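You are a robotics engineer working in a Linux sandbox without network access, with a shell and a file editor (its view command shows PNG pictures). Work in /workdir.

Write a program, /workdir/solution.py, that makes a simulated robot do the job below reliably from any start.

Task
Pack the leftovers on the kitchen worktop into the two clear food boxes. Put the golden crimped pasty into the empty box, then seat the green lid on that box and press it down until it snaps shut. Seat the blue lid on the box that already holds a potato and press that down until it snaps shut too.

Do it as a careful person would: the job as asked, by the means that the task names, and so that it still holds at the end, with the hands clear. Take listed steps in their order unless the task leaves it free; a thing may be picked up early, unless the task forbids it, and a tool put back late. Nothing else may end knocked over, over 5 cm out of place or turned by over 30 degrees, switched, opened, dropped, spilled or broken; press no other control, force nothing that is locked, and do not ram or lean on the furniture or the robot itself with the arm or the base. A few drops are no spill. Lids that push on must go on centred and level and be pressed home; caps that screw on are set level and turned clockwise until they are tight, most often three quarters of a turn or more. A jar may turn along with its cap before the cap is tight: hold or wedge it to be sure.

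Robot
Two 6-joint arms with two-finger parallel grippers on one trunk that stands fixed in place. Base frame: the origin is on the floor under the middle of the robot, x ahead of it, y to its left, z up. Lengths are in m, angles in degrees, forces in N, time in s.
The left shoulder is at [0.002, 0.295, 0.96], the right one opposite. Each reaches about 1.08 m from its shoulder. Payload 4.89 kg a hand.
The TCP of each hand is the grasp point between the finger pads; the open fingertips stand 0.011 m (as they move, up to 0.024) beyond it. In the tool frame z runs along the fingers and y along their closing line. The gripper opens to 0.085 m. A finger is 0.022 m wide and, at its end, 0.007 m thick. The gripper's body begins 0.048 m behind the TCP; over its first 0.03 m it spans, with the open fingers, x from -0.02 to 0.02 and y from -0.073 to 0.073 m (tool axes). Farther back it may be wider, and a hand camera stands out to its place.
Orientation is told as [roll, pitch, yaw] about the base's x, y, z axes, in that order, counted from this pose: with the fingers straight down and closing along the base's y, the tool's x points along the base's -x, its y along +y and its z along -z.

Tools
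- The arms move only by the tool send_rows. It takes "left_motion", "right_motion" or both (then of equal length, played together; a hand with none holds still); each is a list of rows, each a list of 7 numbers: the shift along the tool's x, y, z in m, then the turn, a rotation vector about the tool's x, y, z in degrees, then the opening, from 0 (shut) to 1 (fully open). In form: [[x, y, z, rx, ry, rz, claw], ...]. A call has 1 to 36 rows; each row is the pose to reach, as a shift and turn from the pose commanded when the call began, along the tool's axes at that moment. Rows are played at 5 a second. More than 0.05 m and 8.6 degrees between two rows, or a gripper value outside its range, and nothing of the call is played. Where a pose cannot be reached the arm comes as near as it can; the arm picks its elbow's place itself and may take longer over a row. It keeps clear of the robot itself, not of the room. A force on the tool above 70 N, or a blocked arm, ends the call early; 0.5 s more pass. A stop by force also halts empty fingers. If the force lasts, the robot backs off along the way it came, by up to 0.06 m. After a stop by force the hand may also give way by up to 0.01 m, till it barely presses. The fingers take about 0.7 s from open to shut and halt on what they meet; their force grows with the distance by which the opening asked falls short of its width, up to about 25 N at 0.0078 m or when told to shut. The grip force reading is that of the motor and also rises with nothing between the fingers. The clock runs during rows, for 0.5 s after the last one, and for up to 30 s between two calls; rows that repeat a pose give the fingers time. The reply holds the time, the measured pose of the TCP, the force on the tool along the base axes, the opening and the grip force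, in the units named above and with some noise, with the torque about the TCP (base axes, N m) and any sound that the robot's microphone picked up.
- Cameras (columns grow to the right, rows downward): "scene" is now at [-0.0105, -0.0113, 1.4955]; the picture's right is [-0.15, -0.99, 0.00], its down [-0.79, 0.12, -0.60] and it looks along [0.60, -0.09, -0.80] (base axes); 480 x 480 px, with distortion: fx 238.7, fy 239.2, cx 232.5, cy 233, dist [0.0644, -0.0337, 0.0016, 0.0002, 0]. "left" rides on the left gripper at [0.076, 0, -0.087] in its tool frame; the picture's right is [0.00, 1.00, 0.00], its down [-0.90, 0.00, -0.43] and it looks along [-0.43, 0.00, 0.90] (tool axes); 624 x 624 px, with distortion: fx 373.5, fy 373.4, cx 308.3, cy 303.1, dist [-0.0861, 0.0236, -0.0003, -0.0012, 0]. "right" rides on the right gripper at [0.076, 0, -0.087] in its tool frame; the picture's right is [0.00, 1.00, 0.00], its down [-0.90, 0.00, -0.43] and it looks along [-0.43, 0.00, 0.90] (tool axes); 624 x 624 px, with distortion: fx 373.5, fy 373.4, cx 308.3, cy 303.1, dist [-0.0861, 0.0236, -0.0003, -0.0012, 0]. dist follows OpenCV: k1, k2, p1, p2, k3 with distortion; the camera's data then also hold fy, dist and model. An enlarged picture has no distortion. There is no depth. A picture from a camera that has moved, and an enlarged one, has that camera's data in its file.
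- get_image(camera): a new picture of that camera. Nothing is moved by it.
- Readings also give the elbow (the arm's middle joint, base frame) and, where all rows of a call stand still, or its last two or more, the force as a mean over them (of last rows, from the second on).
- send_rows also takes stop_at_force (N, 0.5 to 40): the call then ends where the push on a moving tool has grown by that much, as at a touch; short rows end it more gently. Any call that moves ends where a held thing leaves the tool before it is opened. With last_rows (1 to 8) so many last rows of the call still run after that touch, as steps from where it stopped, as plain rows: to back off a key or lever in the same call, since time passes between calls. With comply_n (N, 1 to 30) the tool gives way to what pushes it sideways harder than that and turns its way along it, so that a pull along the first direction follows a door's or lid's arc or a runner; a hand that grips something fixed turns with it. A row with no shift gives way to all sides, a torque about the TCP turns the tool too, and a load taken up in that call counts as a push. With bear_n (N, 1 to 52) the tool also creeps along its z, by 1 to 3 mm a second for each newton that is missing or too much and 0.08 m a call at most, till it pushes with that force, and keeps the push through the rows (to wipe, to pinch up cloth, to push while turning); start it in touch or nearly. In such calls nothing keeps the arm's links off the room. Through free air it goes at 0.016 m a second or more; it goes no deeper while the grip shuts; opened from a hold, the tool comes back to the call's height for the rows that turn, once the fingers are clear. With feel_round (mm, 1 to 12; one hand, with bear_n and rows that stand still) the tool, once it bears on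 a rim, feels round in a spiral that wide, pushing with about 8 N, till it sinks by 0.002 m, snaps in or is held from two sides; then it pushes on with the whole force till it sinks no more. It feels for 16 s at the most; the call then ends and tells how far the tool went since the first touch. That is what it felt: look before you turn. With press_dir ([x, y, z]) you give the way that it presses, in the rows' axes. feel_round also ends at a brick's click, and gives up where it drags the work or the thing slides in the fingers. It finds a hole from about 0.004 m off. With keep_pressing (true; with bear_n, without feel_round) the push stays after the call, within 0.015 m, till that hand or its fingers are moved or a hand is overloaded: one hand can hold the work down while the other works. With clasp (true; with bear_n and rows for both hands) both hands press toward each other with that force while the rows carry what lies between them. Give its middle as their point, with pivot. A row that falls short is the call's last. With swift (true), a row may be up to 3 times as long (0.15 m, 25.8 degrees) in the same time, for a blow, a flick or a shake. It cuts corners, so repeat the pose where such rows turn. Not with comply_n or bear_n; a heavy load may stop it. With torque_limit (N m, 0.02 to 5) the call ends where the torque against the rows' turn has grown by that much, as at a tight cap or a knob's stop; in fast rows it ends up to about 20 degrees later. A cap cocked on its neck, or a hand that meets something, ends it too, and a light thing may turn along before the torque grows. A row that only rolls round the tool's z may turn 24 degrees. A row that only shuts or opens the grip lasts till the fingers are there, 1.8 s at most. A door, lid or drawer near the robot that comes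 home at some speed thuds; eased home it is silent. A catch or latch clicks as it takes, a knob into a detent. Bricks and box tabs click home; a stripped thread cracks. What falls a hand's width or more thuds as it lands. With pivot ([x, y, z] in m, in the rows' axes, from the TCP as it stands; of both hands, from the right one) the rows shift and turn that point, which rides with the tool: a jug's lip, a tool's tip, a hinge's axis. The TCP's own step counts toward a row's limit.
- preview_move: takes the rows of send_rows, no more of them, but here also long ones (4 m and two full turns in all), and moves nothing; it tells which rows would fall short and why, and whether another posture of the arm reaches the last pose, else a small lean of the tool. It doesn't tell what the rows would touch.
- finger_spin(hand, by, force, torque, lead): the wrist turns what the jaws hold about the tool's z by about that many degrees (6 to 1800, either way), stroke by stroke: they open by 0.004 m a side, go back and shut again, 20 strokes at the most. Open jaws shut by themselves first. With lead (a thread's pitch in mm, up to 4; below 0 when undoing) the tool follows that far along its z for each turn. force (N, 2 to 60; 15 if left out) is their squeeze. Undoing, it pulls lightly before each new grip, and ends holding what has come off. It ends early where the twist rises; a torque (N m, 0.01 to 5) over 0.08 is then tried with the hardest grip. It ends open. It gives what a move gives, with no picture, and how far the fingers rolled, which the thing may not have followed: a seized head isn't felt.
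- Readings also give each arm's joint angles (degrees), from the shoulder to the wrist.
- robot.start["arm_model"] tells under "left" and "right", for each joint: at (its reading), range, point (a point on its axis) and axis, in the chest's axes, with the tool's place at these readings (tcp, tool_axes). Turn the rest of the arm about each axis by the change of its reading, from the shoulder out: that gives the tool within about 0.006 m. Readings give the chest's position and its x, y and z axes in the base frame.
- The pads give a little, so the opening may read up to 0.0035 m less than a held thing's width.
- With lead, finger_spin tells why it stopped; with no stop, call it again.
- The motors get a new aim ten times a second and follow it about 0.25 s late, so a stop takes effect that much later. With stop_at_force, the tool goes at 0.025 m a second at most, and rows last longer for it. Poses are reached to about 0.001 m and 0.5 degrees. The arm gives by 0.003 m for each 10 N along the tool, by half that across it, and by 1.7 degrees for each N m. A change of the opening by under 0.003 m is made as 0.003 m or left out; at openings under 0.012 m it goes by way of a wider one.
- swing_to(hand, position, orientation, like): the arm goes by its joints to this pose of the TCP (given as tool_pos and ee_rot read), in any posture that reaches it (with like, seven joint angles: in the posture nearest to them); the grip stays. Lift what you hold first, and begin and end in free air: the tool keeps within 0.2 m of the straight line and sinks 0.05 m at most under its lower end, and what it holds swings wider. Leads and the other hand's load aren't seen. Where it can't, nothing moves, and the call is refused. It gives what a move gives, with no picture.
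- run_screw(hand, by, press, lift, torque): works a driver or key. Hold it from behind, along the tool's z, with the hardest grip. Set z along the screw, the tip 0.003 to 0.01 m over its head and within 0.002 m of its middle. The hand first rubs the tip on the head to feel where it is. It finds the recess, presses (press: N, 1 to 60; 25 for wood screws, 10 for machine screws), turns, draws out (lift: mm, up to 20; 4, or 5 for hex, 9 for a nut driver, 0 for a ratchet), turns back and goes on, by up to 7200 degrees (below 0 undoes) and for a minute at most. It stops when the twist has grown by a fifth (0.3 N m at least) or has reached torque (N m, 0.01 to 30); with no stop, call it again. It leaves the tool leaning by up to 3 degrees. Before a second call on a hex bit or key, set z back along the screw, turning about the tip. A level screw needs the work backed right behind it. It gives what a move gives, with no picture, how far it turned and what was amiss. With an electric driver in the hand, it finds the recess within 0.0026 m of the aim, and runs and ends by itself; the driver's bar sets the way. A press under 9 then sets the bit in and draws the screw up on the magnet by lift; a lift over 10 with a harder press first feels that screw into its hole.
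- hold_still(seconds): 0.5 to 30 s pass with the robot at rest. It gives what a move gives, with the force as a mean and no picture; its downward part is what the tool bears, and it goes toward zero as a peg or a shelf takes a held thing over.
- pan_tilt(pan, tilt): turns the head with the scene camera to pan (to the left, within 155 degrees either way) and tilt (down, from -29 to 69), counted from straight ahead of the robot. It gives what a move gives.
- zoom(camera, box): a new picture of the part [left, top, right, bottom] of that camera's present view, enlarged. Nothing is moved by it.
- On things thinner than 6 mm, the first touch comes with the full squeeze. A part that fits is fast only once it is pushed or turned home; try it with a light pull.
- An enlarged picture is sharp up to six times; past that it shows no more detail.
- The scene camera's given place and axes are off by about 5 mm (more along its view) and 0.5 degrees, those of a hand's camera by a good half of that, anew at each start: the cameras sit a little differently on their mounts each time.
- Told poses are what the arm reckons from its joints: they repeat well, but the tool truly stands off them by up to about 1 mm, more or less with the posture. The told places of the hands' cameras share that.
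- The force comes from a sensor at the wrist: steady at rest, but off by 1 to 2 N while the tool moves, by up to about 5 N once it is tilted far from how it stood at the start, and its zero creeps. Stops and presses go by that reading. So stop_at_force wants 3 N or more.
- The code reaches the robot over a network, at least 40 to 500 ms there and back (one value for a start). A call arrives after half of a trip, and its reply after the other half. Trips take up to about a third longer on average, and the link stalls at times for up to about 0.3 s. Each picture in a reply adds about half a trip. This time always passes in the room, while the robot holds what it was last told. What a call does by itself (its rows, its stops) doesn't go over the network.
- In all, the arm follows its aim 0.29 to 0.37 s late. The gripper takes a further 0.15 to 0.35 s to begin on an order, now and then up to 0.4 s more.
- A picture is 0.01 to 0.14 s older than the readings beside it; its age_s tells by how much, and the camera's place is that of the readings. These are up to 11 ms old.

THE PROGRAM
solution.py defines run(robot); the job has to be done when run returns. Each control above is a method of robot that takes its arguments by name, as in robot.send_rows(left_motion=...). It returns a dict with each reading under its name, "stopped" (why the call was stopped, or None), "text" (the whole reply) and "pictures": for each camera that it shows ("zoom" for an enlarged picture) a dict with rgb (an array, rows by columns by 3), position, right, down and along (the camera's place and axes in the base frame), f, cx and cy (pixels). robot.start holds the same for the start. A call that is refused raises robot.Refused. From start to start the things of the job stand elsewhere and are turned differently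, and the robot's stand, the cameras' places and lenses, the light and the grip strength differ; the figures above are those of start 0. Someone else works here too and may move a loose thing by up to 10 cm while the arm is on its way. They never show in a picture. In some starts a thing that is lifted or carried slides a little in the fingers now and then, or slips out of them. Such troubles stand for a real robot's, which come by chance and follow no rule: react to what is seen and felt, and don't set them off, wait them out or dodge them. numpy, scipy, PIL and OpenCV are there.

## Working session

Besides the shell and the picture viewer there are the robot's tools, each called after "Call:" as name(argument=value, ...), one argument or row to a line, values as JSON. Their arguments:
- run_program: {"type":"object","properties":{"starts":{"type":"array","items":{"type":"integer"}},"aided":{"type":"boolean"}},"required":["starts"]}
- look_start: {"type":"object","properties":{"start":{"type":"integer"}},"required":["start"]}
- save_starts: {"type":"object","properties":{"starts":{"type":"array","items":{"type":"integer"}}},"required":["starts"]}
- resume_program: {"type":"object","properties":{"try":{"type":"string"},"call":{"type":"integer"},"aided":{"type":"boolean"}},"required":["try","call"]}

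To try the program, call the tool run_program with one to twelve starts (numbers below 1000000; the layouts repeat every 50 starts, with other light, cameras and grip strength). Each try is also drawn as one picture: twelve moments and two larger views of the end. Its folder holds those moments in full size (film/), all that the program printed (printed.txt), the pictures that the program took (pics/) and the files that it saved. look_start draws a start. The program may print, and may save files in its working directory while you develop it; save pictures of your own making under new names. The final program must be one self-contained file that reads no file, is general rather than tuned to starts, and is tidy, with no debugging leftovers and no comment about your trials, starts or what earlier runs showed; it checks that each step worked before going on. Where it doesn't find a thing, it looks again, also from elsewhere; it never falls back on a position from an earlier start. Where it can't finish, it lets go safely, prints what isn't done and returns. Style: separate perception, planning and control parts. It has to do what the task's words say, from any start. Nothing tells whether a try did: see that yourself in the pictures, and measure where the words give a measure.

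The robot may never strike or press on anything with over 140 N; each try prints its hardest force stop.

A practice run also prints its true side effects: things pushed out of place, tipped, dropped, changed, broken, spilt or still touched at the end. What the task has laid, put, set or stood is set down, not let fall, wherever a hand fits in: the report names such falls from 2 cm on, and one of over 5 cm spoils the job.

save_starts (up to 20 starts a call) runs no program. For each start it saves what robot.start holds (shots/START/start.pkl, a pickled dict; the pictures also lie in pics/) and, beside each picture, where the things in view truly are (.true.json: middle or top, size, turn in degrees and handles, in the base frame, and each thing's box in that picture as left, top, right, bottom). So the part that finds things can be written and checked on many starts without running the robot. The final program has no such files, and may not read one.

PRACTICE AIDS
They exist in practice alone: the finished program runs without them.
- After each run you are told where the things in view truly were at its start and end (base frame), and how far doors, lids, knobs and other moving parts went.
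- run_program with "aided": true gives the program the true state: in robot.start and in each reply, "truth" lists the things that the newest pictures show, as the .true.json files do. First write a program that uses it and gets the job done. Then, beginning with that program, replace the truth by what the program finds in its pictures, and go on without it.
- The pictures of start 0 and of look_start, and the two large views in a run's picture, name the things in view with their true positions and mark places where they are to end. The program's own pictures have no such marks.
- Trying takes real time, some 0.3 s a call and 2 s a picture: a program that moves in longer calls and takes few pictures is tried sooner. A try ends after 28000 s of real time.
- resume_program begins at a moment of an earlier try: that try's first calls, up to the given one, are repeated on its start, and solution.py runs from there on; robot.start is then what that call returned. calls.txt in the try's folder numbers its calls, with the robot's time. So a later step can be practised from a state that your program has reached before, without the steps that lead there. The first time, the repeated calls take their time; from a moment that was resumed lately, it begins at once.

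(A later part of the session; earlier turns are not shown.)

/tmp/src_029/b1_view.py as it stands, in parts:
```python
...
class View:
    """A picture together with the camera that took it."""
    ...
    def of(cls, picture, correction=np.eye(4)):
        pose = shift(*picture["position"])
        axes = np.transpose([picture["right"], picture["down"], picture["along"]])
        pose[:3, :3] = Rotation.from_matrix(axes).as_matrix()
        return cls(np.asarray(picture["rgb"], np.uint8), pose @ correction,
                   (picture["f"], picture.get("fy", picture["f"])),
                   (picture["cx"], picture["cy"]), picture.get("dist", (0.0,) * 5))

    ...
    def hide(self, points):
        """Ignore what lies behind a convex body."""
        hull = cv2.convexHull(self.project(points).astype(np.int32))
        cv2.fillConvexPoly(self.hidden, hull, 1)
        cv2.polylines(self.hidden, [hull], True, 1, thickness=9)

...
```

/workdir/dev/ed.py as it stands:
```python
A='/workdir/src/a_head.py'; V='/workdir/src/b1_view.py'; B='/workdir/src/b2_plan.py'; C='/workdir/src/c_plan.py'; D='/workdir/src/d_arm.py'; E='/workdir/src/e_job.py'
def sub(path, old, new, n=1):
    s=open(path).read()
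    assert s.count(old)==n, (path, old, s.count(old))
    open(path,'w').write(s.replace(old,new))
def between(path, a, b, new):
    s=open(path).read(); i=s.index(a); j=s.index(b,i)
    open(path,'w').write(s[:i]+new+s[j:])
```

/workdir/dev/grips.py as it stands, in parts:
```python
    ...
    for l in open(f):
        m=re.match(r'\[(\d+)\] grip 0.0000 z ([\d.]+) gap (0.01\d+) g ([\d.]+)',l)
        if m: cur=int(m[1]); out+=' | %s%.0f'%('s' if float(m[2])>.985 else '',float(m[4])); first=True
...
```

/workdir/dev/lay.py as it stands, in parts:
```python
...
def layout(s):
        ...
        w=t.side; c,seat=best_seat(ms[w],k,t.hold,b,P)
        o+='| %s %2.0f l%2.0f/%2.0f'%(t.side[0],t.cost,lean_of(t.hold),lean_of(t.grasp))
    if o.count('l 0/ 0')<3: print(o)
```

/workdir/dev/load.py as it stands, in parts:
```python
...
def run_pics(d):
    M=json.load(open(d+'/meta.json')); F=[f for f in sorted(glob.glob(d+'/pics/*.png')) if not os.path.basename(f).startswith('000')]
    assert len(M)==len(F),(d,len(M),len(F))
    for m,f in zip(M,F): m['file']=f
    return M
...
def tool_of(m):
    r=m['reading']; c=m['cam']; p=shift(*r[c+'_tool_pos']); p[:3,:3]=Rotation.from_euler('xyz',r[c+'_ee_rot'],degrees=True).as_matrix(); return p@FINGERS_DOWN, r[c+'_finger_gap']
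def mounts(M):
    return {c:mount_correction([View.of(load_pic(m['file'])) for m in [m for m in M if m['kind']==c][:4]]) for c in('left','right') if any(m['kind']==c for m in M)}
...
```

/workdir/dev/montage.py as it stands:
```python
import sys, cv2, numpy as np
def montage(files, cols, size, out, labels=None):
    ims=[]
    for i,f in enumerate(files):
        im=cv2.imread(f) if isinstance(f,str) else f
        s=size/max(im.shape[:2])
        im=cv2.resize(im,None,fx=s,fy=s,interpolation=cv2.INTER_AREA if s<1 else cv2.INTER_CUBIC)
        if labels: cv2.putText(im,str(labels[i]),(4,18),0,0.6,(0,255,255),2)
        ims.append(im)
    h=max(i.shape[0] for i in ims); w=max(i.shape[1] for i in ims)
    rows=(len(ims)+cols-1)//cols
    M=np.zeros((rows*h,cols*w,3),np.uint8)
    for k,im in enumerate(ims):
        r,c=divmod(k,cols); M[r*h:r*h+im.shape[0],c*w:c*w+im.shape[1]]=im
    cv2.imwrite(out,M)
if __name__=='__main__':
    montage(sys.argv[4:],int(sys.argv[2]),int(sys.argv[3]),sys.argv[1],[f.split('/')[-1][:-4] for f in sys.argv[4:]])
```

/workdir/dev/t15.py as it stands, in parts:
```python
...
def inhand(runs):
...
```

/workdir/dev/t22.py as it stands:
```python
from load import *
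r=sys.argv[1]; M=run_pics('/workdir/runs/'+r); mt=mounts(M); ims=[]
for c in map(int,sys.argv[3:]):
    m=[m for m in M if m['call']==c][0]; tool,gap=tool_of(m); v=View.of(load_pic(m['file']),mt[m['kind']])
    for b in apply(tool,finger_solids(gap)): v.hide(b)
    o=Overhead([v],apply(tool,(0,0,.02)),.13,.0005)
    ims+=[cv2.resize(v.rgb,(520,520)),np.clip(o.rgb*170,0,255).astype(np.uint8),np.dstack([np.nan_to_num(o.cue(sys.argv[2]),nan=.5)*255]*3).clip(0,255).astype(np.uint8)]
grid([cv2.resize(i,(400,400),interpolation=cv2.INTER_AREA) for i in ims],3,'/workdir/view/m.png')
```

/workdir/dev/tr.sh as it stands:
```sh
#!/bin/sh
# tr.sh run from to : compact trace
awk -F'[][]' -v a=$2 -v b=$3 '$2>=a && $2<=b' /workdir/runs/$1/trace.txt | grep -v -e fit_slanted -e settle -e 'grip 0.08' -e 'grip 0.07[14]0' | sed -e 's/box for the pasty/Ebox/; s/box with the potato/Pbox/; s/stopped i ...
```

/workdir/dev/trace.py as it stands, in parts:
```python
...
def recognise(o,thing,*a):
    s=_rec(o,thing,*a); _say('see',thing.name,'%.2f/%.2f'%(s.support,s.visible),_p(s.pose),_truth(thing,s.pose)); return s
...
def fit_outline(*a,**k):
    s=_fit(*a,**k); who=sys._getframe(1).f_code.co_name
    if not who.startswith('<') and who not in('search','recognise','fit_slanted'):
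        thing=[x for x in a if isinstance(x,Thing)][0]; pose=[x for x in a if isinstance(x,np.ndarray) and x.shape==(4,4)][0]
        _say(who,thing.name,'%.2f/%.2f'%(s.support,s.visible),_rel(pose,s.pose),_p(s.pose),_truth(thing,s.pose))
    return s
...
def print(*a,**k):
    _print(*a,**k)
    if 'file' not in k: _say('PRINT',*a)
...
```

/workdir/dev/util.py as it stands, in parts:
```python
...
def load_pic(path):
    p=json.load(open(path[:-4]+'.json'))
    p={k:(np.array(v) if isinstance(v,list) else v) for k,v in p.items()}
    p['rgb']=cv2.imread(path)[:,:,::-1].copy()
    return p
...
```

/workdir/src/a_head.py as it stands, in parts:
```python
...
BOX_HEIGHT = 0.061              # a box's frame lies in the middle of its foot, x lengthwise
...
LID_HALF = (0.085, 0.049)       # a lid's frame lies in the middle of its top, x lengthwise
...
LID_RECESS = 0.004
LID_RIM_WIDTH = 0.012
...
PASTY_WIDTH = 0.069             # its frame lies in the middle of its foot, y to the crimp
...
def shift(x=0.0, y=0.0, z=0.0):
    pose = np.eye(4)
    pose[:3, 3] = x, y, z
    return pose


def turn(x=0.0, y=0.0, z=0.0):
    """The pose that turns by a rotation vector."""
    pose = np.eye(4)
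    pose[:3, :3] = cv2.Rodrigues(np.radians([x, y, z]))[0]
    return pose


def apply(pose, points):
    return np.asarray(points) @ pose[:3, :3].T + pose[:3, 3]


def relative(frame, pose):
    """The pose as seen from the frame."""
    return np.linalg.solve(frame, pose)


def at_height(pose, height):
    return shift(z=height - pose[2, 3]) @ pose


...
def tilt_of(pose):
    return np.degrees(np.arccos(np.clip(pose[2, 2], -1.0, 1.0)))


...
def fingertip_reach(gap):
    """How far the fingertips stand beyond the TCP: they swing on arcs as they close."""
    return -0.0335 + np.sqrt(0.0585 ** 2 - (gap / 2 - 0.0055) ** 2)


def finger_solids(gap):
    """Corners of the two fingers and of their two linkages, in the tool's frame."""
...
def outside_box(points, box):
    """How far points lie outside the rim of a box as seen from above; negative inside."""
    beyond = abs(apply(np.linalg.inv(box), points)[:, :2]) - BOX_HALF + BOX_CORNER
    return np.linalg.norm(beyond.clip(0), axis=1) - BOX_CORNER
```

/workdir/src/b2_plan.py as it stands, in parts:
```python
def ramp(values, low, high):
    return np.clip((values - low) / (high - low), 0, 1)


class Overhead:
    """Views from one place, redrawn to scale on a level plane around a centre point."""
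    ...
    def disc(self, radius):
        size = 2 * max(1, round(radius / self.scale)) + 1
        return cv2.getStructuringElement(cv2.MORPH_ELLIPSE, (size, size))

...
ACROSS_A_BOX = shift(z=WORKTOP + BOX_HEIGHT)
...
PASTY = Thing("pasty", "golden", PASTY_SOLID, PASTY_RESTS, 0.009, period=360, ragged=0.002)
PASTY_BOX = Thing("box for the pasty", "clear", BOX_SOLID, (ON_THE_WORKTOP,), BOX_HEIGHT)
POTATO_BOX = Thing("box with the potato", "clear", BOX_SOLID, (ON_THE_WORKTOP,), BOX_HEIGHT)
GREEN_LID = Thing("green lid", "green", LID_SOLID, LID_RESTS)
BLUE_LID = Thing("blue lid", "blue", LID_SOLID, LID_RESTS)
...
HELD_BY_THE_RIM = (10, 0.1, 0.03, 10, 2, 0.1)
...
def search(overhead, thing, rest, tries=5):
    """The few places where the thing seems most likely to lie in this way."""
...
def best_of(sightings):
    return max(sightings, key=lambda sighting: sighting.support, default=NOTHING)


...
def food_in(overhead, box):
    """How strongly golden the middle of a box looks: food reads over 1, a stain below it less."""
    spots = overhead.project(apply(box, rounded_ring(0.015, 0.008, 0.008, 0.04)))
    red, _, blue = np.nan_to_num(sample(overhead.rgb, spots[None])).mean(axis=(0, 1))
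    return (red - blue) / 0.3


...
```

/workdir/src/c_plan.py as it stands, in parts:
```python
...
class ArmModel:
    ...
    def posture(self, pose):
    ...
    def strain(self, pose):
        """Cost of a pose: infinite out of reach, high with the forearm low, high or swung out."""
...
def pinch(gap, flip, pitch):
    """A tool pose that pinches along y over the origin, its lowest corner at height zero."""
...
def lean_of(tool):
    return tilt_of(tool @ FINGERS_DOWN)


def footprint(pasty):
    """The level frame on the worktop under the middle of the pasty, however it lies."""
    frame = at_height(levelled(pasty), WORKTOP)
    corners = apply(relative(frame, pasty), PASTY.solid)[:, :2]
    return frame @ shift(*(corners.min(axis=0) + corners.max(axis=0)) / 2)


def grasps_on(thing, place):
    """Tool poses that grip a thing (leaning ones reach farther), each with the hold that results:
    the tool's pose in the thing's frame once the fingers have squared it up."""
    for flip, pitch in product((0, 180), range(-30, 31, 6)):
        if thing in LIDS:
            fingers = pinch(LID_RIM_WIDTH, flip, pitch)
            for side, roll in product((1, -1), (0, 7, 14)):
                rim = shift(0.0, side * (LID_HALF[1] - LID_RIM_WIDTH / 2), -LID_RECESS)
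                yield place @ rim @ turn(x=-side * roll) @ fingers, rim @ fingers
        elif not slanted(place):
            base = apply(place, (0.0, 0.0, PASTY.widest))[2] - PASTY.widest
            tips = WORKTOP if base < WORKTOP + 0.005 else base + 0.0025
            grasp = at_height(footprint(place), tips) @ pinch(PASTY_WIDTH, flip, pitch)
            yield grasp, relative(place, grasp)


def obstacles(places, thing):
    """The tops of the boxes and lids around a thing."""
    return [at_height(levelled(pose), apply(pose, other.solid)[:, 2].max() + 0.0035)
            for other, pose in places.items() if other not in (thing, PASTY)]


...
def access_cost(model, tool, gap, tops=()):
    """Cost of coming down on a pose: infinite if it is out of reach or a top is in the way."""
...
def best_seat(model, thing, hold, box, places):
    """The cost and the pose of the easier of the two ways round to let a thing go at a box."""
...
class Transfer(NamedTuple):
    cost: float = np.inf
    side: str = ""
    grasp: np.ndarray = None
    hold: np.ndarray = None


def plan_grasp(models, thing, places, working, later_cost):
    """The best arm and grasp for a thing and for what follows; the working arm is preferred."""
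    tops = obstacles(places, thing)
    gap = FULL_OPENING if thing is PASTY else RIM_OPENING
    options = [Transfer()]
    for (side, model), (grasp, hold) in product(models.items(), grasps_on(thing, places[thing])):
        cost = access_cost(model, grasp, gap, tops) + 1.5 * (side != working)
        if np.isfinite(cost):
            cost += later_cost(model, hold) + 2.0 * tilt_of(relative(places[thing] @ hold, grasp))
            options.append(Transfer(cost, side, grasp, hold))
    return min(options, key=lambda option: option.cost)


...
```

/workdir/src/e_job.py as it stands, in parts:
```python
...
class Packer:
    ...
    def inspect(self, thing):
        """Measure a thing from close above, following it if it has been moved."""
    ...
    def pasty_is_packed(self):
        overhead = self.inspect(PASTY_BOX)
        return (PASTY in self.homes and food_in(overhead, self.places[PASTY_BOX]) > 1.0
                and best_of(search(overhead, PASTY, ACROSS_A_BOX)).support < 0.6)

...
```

```bash
cd /workdir/dev; ./tr.sh 046_start13 50 70 | grep -e DONE -e "see p" | cut -c1-140; python3 - <<'EOF'
from ed import *
sub(C,'''            fingers = pinch(LID_RIM_WIDTH, flip, pitch)
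            for side, roll in product((1, -1), (0, 7, 14)):
                rim = shift(0.0, side * (LID_HALF[1] - LID_RIM_WIDTH / 2), -LID_RECESS)
                yield place @ rim @ turn(x=-side * roll) @ fingers, rim @ fingers
''','''            for side, along in product((1, -1), (0.0, -0.02, 0.02, -0.04, 0.04)):
                rim = shift(along, side * (LID_HALF[1] - LID_RIM_WIDTH / 2), -LID_RECESS)
                yield place @ rim @ pinch(LID_RIM_WIDTH, flip, pitch), 200.0 * abs(along)
''')
sub(C,'''            grasp = at_height(footprint(place), tips) @ pinch(PASTY_WIDTH, flip, pitch)
            yield grasp, relative(place, grasp)
''','''            yield at_height(footprint(place), tips) @ pinch(PASTY_WIDTH, flip, pitch), 0.0
''')
sub(C,'''    """Tool poses that grip a thing (leaning ones reach farther), each with the hold that results:
    the tool's pose in the thing's frame once the fingers have squared it up."""''','''    """Tool poses that grip a thing, with their costs; leaning and off-centre ones reach farther."""''')
sub(C,'''    for (side, model), (grasp, hold) in product(models.items(), grasps_on(thing, places[thing])):
        cost = access_cost(model, grasp, gap, tops) + 1.5 * (side != working)
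        if np.isfinite(cost):
            cost += later_cost(model, hold) + 2.0 * tilt_of(relative(places[thing] @ hold, grasp))
            options.append(Transfer(cost, side, grasp, hold))
''','''    for (side, model), (grasp, cost) in product(models.items(), grasps_on(thing, places[thing])):
        cost += access_cost(model, grasp, gap, tops) + 1.5 * (side != working)
        if np.isfinite(cost):
            hold = relative(places[thing], grasp)
            options.append(Transfer(cost + later_cost(model, hold), side, grasp, hold))
''')
sub(C,'''    hold: np.ndarray = None
''','''    hold: np.ndarray = None  # the tool's pose in the thing's frame
''')
sub('lay.py',"l%2.0f/%2.0f'%(t.side[0],t.cost,lean_of(t.hold),lean_of(t.grasp))","l%2.0f/%2.0f'%(t.side[0],t.cost,lean_of(t.hold),abs(1e3*apply(t.hold,(0,0,.025))[0]))")
EOF
python3 lay.py; cat > t23.py <<'EOF'
from load import *
for r in sys.argv[1:]:
    M=run_pics('/workdir/runs/'+r); mt=mounts(M); out=r
    for l in open('/workdir/runs/%s/trace.txt'%r):
        if ' see box for' not in l: continue
        c=int(l[1:l.index(']')]); m=[m for m in M if m['call']==c][0]
        if m['kind'] not in mt: continue
        w=l.split('[')[2].split(); box=shift(*map(float,w[:3]))@turn(z=float(w[3][1:]))
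        p=[t for t in m['truth'] if t['name']=='pasty']; 
        if any(t['name']=='lid' and np.hypot(*(box[:2,3]-t['centre'][:2]))<.06 for t in m['truth']): continue
        inside=bool(p) and np.hypot(*(box[:2,3]-p[0]['centre'][:2]))<.02
        tool,gap=tool_of(m); v=View.of(load_pic(m['file']),mt[m['kind']])
        for b in apply(tool,finger_solids(gap)): v.hide(b)
        o=Overhead([v],apply(box,(0,0,BOX_HEIGHT)),.18,.0005)
        out+=' %s%.2f'%('IN' if inside else '',food_in(o,box))
        if inside: out+='/%.2f'%best_of(search(o,PASTY,ACROSS_A_BOX)).support
    print(out[:200])
EOF
(python3 t23.py 046_start5 046_start3 046_start12 046_start13 034_start1 034_start2 034_start5 > /tmp/a & python3 t23.py 046_start15 046_start19 046_start21 046_start30 034_start3 034_start4  > /tmp/b; wait); cat /tmp/a /tmp/b
```

```text
[52] DONE push_pasty right lean 40
[55] see pasty 0.95/1.00 [0.9168 -0.2194 y-103.8] TRUE [0.917, -0.22, 0.947] y-104.0 t0
[67] DONE pick_up right lean 12
 1 | l 12 l 6/ 3| r 12 l 0/ 0| r 10 l 0/ 0
 3 | l 14 l12/ 5| l 15 l 6/ 2| l 13 l 6/ 2
 4 | r 13 l12/ 5| r 12 l 0/ 0| r 10 l 0/ 0
13 | STROKE right 38 o0.04 l40 [-0.1  -0.03]| r 11 l 6/ 2| STROKE right 38 o0.04 l40 [-0.1  -0.03]
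15 | r 18 l18/ 7| r 15 l 0/ 0| r 10 l 0/ 0
19 | STROKE left 6 o0.04 l0 [-0.02  0.07]| r 10 l 0/ 0| r  9 l 0/ 0
21 | l 14 l12/ 5| l  9 l 0/ 0| l 10 l 0/ 0
27 | l  5 l 0/ 0| r 14 l 0/ 0| r 15 l 6/ 2
30 | STROKE left 18 o0.04 l30 [-0.06  0.08]| r 13 l 0/ 0| r 13 l 6/ 2
046_start5 -0.12 IN1.00/0.39 IN1.36/0.41 IN1.34/0.42
046_start3 -0.09 IN1.52/0.36 IN1.51/0.36
046_start12 -0.06 -0.21 IN1.43/0.29 IN1.43/0.39
046_start13 0.11 -0.04 IN1.35/0.34 IN1.37/0.34
034_start1 -0.02 IN1.43/0.23 IN1.49/0.25
034_start2 -0.06 IN1.54/0.41 IN1.53/0.41
034_start5 0.58 0.60 0.25
046_start15 -0.06 -0.03 IN1.35/0.27 IN1.36/0.38
046_start19 -0.14 IN1.39/0.31 IN1.47/0.30
046_start21 -0.13 IN1.47/0.36 IN1.48/0.39 IN1.45/0.30 IN1.46/0.37 IN1.43/0.38 IN1.44/0.37
046_start30 -0.11 IN1.05/0.42 IN1.05/0.42
034_start3 -0.08 IN1.53/0.29 IN1.49/0.29 IN1.32/0.41
034_start4 -0.10 -0.11 IN1.54/0.38 IN1.55/0.38 IN1.54/0.42
```

```bash
cd /workdir/dev; sed -i "s|        if inside: out+=.*|        if food_in(o,box)>.2: s=recognise(o,PASTY,PASTY.rests,{}); out+='/%.2f/%.0f/%.0f'%(s.agreement,1e3*outside_box(apply(s.pose,PASTY.solid),box).max(),1e3*(apply(s.pose,PASTY.solid)[:,2].max()-.93))|" t23.py; (python3 t23.py 046_start5 046_start3 046_start12 046_start13 034_start1 034_start2 034_start5 038_start11 > /tmp/a & python3 t23.py 046_start15 046_start19 046_start21 046_start30 034_start3 034_start4 038_start8 038_start12  > /tmp/b; wait); cat /tmp/a /tmp/b
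python3 - <<'EOF'
from load import *
from lay import layout
ms,P,R,st=layout(13); m=ms['left']; L=P[BLUE_LID]; tops=obstacles(P,BLUE_LID)
for side,along in product((1,-1),(0,-.02,.02,-.04,.04)):
    o=''
    for flip,pitch in product((0,180),range(-54,55,6)):
        g=L@shift(along,side*.043,-.004)@pinch(.012,flip,pitch); p=m.posture(g)
        if p.spare>0 and np.isfinite(m.strain(g)):
            c=access_cost(m,g,.03,tops); o+=' f%d p%d sp%.0f c%.0f/%.0f;'%(flip,pitch,p.spare*1e3,c,best_seat(m,BLUE_LID,relative(L,g),POTATO_BOX,P)[0])
    if o: print(side,along,o)
EOF
```

```text
046_start5 -0.12 IN1.00/0.92/0/31 IN1.36/0.94/0/31 IN1.34/0.94/0/31
046_start3 -0.09 IN1.52/0.95/-9/56 IN1.51/0.84/-2/51
046_start12 -0.06 -0.21 IN1.43/0.90/-4/31 IN1.43/0.91/-4/31
046_start13 0.11 -0.04 IN1.35/0.97/-8/52 IN1.37/0.97/-4/71
034_start1 -0.02 IN1.43/0.96/-7/53 IN1.49/0.94/-7/53
034_start2 -0.06 IN1.54/0.84/-4/31 IN1.53/0.83/-4/31
034_start5 0.58/0.33/33/37 0.60/0.31/24/37 0.25/0.25/1/37
038_start11 -0.16 -0.23 IN1.46/0.97/-3/31
046_start15 -0.06 -0.03 IN1.35/1.00/-9/53 IN1.36/1.00/-9/54
046_start19 -0.14 IN1.39/0.89/-6/31 IN1.47/0.89/-6/31
046_start21 -0.13 IN1.47/0.89/-2/31 IN1.48/0.86/-2/31 IN1.45/0.67/-1/31 IN1.46/0.89/-1/31 IN1.43/0.89/-1/31 IN1.44/0.89/-1/31
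046_start30 -0.11 IN1.05/0.94/0/31 IN1.05/0.94/0/31
034_start3 -0.08 IN1.53/0.98/-7/54 IN1.49/0.98/-7/54 IN1.32/0.66/-4/31
034_start4 -0.10 -0.11 IN1.54/0.95/2/31 IN1.55/0.95/2/31 IN1.54/0.95/2/31
038_start8 -0.14 -0.13 -0.14 -0.14 -0.15 IN1.22/0.88/-3/31
038_start12 -0.23 -0.23 -0.23 -0.24 -0.26 IN1.16/0.94/-3/51
1 0  f0 p-54 sp3 cinf/inf; f180 p-54 sp3 cinf/31;
1 -0.02  f0 p-54 sp10 cinf/inf; f0 p-48 sp4 cinf/23; f180 p-54 sp10 c33/31; f180 p-48 sp4 cinf/24;
1 -0.04  f0 p-54 sp17 cinf/inf; f0 p-48 sp11 cinf/23; f0 p-42 sp2 cinf/21; f180 p-54 sp17 cinf/31; f180 p-48 sp11 cinf/24; f180 p-42 sp2 cinf/22;
```

```bash
cd /workdir/dev; python3 - <<'EOF'
from ed import *
between(E,'    def pasty_is_packed','    # ---- carrying','''    def pasty_is_packed(self):
        sighting = recognise(self.inspect(PASTY_BOX), PASTY, PASTY.rests, self.places)
        overhang = outside_box(apply(sighting.pose, PASTY.solid), self.places[PASTY_BOX]).max()
        return sighting.support > 0.55 and overhang < 0.008

''')
EOF
cat > t24.py <<'EOF'
# collect in-hand lid pictures with truth
from load import *
import re
D=[]
for d in sorted(glob.glob('/workdir/runs/034*')+glob.glob('/workdir/runs/046*')+glob.glob('/workdir/runs/035_start7')+sum((glob.glob('/workdir/runs/%s*'%a) for a in sys.argv[1:]),[])):
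    M=run_pics(d); mt=mounts(M)
    for l in open(d+'/trace.txt'):
        m=re.match(r'\[(\d+)\] check_load (green|blue) lid ([\d.]+)/([\d.]+) \((.*) mm; (.*) deg\) \[(\S+) (\S+) (\S+) y(\S+) t(\S+)\] TRUE \[(.*?)\] y(\S+) t(\d+)',l)
        if not m or float(m[3])<.2: continue
        p=[x for x in M if x['call']==int(m[1])][0]; tool,gap=tool_of(p); pos=np.array([float(m[i]) for i in(7,8,9)])
        holds=[shift(0,.043,-.004)@pinch(.012,f,q) for f in(0,180) for q in range(-30,31,6)]
        r=shift(*np.array(m[5].split(),float)/1e3)@turn(*map(float,m[6].split()))
        e=[(tool@np.linalg.inv(h)@r)[:3,3]-pos for h in holds]; k=np.argmin([np.linalg.norm(x[:2])+abs((tool@np.linalg.inv(h))[2,0])*.003 for x,h in zip(e,holds)])
        hold=shift(z=e[k][2])@holds[k]
        D.append(dict(run=d[14:],call=int(m[1]),colour=m[2],file=p['file'],mount=mt[p['kind']],tool=tool,gap=gap,hold=hold,true=eval(m[12]),tilt=int(m[14])))
pickle.dump(D,open('/workdir/dev/inhand.pkl','wb')); print(len(D))
EOF
python3 t24.py; cat > t25.py <<'EOF'
from load import *
D=pickle.load(open('/workdir/dev/inhand.pkl','rb')); R={}
for d in D:
    v=View.of(load_pic(d['file']),d['mount']); th=GREEN_LID if d['colour']=='green' else BLUE_LID
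    for b in apply(d['tool'],finger_solids(d['gap'])): v.hide(b)
    e=d['tool']@np.linalg.inv(d['hold']); o=Overhead([v],e[:3,3],.18,.0005)
    s=fit_outline(o,th,e,HELD_BY_THE_RIM,apply(d['hold'],(0,0,fingertip_reach(d['gap'])-.002)))
    R.setdefault(d['run'],[]).append((tilt_of(s.pose)-d['tilt'],s.agreement,s.visible,np.linalg.norm((apply(s.pose,(0,0,-.0085))-d['true'])[:2])*1e3))
for k,v in R.items():
    v=np.array(v); print(k,'n%d tilt err mean %.1f max %.1f  agree %.2f vis %.2f xy %.1f'%(len(v),abs(v[:,0]).mean(),abs(v[:,0]).max(),v[:,1].min(),v[:,2].min(),v[:,3].max()))
EOF
python3 t25.py; python3 - <<'EOF'
from load import *
D=pickle.load(open('/workdir/dev/inhand.pkl','rb'))
d=[d for d in D if d['run']=='046_start21' and d['call']==222][0]; im=load_pic(d['file'])['rgb']
for y in (170,220,300): print(y,[tuple(map(int,p)) for p in im[y,int((y-150)*.28)-4:int((y-150)*.28)+20:3]])
cv2.imwrite('/workdir/view/m.png',cv2.resize(np.asarray(im)[80:400,:200,::-1],None,fx=2,fy=2))
EOF
```

```text
180
034_start1 n14 tilt err mean 4.2 max 17.9  agree 0.43 vis 0.53 xy 2.6
034_start2 n10 tilt err mean 1.0 max 1.6  agree 0.93 vis 0.45 xy 1.0
034_start3 n15 tilt err mean 3.0 max 22.0  agree 0.39 vis 0.52 xy 4.2
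034_start4 n12 tilt err mean 0.5 max 0.9  agree 0.94 vis 0.56 xy 0.8
034_start5 n21 tilt err mean 0.7 max 1.4  agree 0.79 vis 0.50 xy 2.5
035_start7 n14 tilt err mean 1.7 max 16.7  agree 0.39 vis 0.45 xy 1.6
046_start12 n13 tilt err mean 0.4 max 1.0  agree 0.91 vis 0.52 xy 0.9
046_start13 n5 tilt err mean 0.4 max 0.5  agree 0.75 vis 0.48 xy 1.3
046_start15 n10 tilt err mean 0.4 max 0.9  agree 0.88 vis 0.48 xy 1.6
046_start19 n19 tilt err mean 0.3 max 0.9  agree 0.90 vis 0.44 xy 1.7
046_start21 n14 tilt err mean 3.7 max 7.0  agree 0.49 vis 0.47 xy 1.9
046_start3 n11 tilt err mean 0.4 max 0.9  agree 0.65 vis 0.48 xy 4.1
046_start30 n10 tilt err mean 0.8 max 1.3  agree 0.94 vis 0.52 xy 1.4
046_start5 n12 tilt err mean 0.4 max 1.2  agree 0.84 vis 0.50 xy 2.0
170 [(143, 198, 183), (145, 194, 184), (130, 181, 170), (116, 167, 151), (105, 157, 138), (86, 140, 118), (71, 126, 101), (55, 113, 84)]
220 [(212, 235, 248), (191, 226, 234), (126, 171, 163), (84, 134, 115), (58, 113, 85), (42, 99, 66), (30, 84, 50), (23, 78, 41)]
300 [(217, 232, 247), (203, 232, 244), (148, 190, 189), (96, 144, 127), (64, 119, 92), (39, 98, 64), (30, 89, 51), (24, 80, 42)]
```

View /workdir/view/m.png

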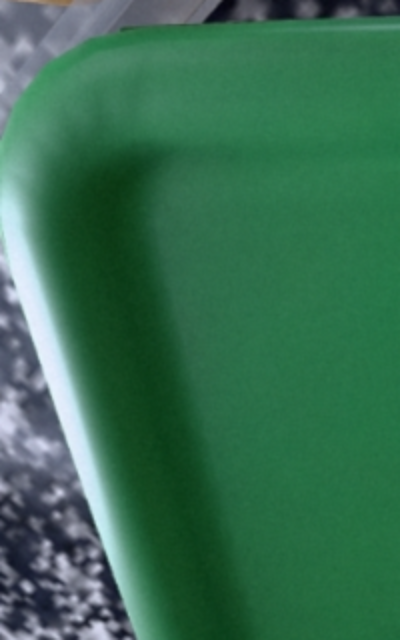

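```bash
cd /workdir/dev; python3 - <<'EOF'
from ed import *
between(B,'        if colour == "clear"','def rounded_ring','''        usable = cv2.erode(self.seen.astype(np.uint8), np.ones((5, 5))) > 0
        if colour == "clear":  # milky plastic veils the black speckles behind it
            cue = 3.0 * np.sqrt(rgb.min(axis=2) + 0.1)
        elif colour == "golden":
            cue = ramp((red - blue) / (bright + 0.1), 0.04, 0.2) * ramp(green, 0.3, 0.7)
            cue = cv2.morphologyEx(cue, cv2.MORPH_CLOSE, self.disc(0.003))
        else:
            own, other = (green, blue) if colour == "green" else (blue, green)
            cue = ramp((own - np.maximum(red, other)) / (bright + 0.2), 0.02, 0.18)
            glare = (cue > 0.3) & (own > 1.1) & (red > 0.75)
            usable &= cv2.dilate(glare.astype(np.uint8), self.disc(0.001)) == 0
        self.cues[colour] = np.where(usable, cue, np.nan).astype(np.float32)
        return self.cues[colour]


''')
EOF
sed -i "s/^for d in D:/for d in D:\n    if lean_of(d['tool'])>14: continue/" t25.py; python3 t25.py;  python3 t22.py 046_start21 green 222 158
```

```text
034_start1 n11 tilt err mean 5.4 max 18.1  agree 0.37 vis 0.30 xy 3.1
034_start2 n10 tilt err mean 5.0 max 13.3  agree 0.57 vis 0.33 xy 2.1
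034_start3 n12 tilt err mean 3.7 max 21.9  agree 0.36 vis 0.47 xy 7.1
034_start4 n12 tilt err mean 0.5 max 0.9  agree 0.94 vis 0.38 xy 0.8
034_start5 n21 tilt err mean 0.7 max 1.4  agree 0.72 vis 0.39 xy 5.2
035_start7 n14 tilt err mean 1.8 max 17.6  agree 0.44 vis 0.33 xy 1.5
046_start12 n13 tilt err mean 0.4 max 1.0  agree 0.88 vis 0.22 xy 0.9
046_start13 n5 tilt err mean 0.4 max 0.5  agree 0.75 vis 0.45 xy 1.3
046_start15 n10 tilt err mean 0.4 max 1.0  agree 0.88 vis 0.38 xy 1.5
046_start19 n19 tilt err mean 0.3 max 1.2  agree 0.90 vis 0.28 xy 1.7
046_start21 n14 tilt err mean 5.3 max 10.4  agree 0.53 vis 0.25 xy 2.8
046_start3 n11 tilt err mean 0.4 max 0.8  agree 0.87 vis 0.44 xy 1.0
046_start30 n10 tilt err mean 0.8 max 1.3  agree 0.95 vis 0.33 xy 1.4
046_start5 n12 tilt err mean 0.4 max 1.2  agree 0.84 vis 0.42 xy 2.0
```

View /workdir/view/m.png

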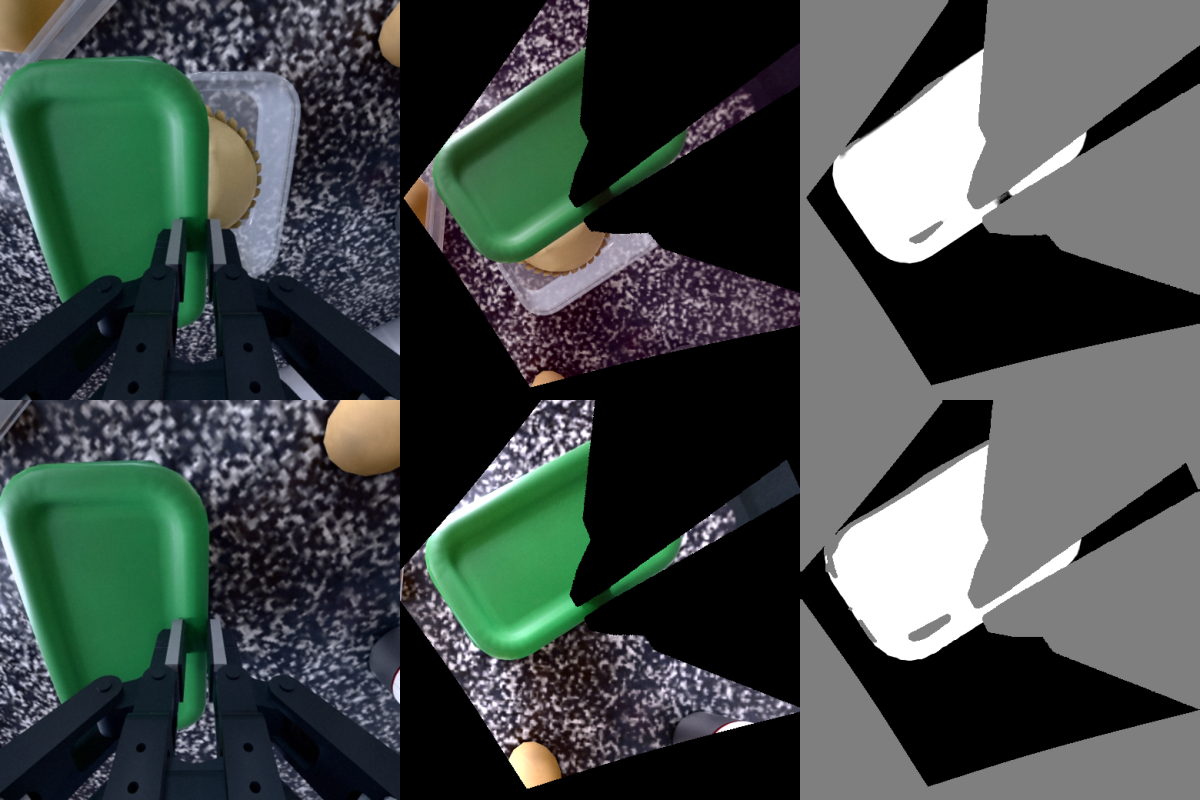

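```bash
cd /workdir/dev; python3 - <<'EOF'
from ed import *
sub(B,'''            glare = (cue > 0.3) & (own > 1.1) & (red > 0.75)
            usable &= cv2.dilate(glare.astype(np.uint8), self.disc(0.001)) == 0
''','')
import re,glob
for f in sorted(glob.glob('/workdir/runs/034*/trace.txt')+glob.glob('/workdir/runs/046*/trace.txt')+glob.glob('/workdir/runs/035_start7/trace.txt')):
    out=''
    for l in open(f):
        m=re.match(r'\[(\d+)\] grip 0.0000 z ([\d.]+) gap (0.01\d+)',l)
        if m: out+=' |'+('s' if float(m[2])>.985 else '')
        m=re.match(r'\[(\d+)\] check_load (green|blue) lid ([\d.]+)/([\d.]+) \((\S+) .* mm; (\S+) (\S+) \S+ deg\).* t(\S+)\] TRUE.* t(\d+)',l)
        if m:
            x,r,p=map(float,(m[5],m[6],m[7]))
            out+=' .' if abs(x)<1.5 and abs(r)<1.7 and abs(p)<1.5 else ' (%.1f %.0f %.0f:%.0f/%s)'%(x,r,p,float(m[8]),m[9])
    if '21' not in f: print(f[14:25],out)
EOF
```

```text
034_start1/  | (2.6 -2 4:4/0) (2.0 -0 0:0/0) (2.7 -0 0:1/0) |s (1.1 15 1:15/16) (0.7 14 1:14/16) (1.5 14 1:0/1) (1.0 14 1:3/2) (0.9 13 1:1/0) | . . . . . .
034_start2/  | . (-1.5 0 -0:1/0) (-1.5 0 -0:0/0) (-1.5 0 -0:3/3) . | (-1.7 1 0:1/0) . (-1.7 1 0:2/1) (-1.8 1 -0:2/3) (-1.8 1 0:1/0)
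034_start3/  | (-2.1 0 -0:0/0) |s (-0.0 -6 1:6/8) (0.5 -6 1:6/7) (-5.0 -7 0:2/5) |s (-1.8 22 -4:23/23) (-2.3 22 -4:22/23) (-2.0 22 -4:22/22) (-2.1 22 -4:0/1) (-2.5 22 -4:3/3) (-2.7 21 -4:1/1) | | . . (-1.8 1 -0:1/0) . .
034_start4/  | | . . . . . | (1.9 0 0:0/0) (1.7 0 -0:0/0) | . . . . .
034_start5/  | . . . . . | . . | . (1.5 -1 1:2/1) | . . | (2.4 -1 1:1/0) (1.7 -1 0:1/0) | (2.9 -0 1:1/0) (2.5 -0 0:1/0) | (1.9 -1 1:1/0) (1.8 -1 0:1/0) | . . | (1.7 -0 1:1/0) (1.6 -1 0:1/0)
034_start6/ 
035_start7/  | (2.7 0 1:1/0) |s . |s . . . . . | . |s . |s . . . . .
046_start12  | . . . |s . . . . . | . . . . .
046_start13  | . . . . .
046_start15  | . . . . . | | . . . (-0.6 3 0:0/0) (-0.4 3 0:0/0)
046_start19  | . . . |s . . . . |s . |s . . . . . | . |s |s . . . . .
046_start3/  | . . . (0.9 -0 3:4/3) (0.3 2 1:3/3) | . |s |s . . . . .
046_start30  | . . (1.5 1 -0:1/0) . . | . . . . .
046_start5/  | . . |s . . . . . | . . . . .
```

```bash
cd /workdir/dev; cat > t26.py <<'EOF'
from load import *
D=[d for d in pickle.load(open('/workdir/dev/inhand.pkl','rb')) if d['run'][:3]=='046' and lean_of(d['tool'])<5 or d['run'] in('034_start2','034_start5')]
def V0(o,c,r,own,oth,br): return ramp((own-np.maximum(r,oth))/(br+.2),.02,.18)
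def V1(o,c,r,own,oth,br): return ramp((own-np.maximum(r,oth-(.25*r if c=='green' else 0)))/(np.minimum(br,.8)+.2),.02,.18)
def V2(o,c,r,own,oth,br):
    cue=V0(o,c,r,own,oth,br); raw=o.raw
    core=cv2.dilate((cv2.erode(cue,o.disc(.002))>.8).astype(np.uint8),o.disc(.007))
    lid=np.median(raw[cue>.9].max(axis=1)); white=np.percentile(raw.max(axis=2)[o.seen&(cue<.1)],90)
    g=ramp(raw.max(axis=2),white*.95,white*1.2)*(own>r)
    return np.minimum(1,cue+g*core)
_b=Overhead.balanced
def bal(s,rgb): s.raw=np.nan_to_num(rgb); return _b(s,rgb)
Overhead.balanced=bal
R={}
for d in D:
    v=View.of(load_pic(d['file']),d['mount']); c=d['colour']; th=GREEN_LID if c=='green' else BLUE_LID
    for b in apply(d['tool'],finger_solids(d['gap'])): v.hide(b)
    e=d['tool']@np.linalg.inv(d['hold']); o=Overhead([v],e[:3,3],.18,.0005); nan=np.isnan(o.cue(c))
    rgb=cv2.GaussianBlur(o.rgb,(0,0),.7); r,g,b=cv2.split(rgb); row=[]
    for V in(V0,V1,V2):
        o.cues[c]=np.where(nan,np.nan,V(o,c,r,*((g,b) if c=='green' else (b,g)),rgb.max(axis=2))).astype(np.float32)
        s=fit_outline(o,th,e,HELD_BY_THE_RIM,apply(d['hold'],(0,0,fingertip_reach(d['gap'])-.002)))
        row+=[abs(tilt_of(s.pose)-d['tilt']),abs((apply(s.pose,(0,0,-.0085))-d['true'])@e[:3,0])*1e3,1-s.agreement]
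    R.setdefault(d['run'],[]).append(row)
for k,v in R.items(): print(k.ljust(12),' | '.join('%.1f %.1f %.2f'%tuple(x) for x in np.max(v,axis=0).reshape(-1,3)))
EOF
python3 t26.py
```

```text
034_start2   1.6 1.0 0.07 | 2.4 0.8 0.10 | 8.8 2.6 0.41
034_start5   1.4 2.1 0.21 | 1.4 2.1 0.14 | 1.4 2.1 0.15
046_start12  1.0 0.5 0.09 | 1.0 0.5 0.06 | 1.0 0.5 0.08
046_start15  0.9 1.6 0.12 | 0.6 1.6 0.09 | 0.8 1.5 0.09
046_start19  0.9 1.3 0.05 | 0.9 1.3 0.05 | 0.9 1.2 0.06
046_start21  7.0 0.9 0.51 | 8.2 0.9 0.43 | 0.9 1.1 0.13
046_start3   0.9 4.1 0.35 | 0.9 1.1 0.00 | 0.9 1.0 0.00
046_start30  1.3 1.4 0.06 | 1.3 1.4 0.05 | 1.3 1.4 0.05
046_start5   1.2 1.7 0.16 | 1.2 1.7 0.08 | 1.2 1.7 0.11
```

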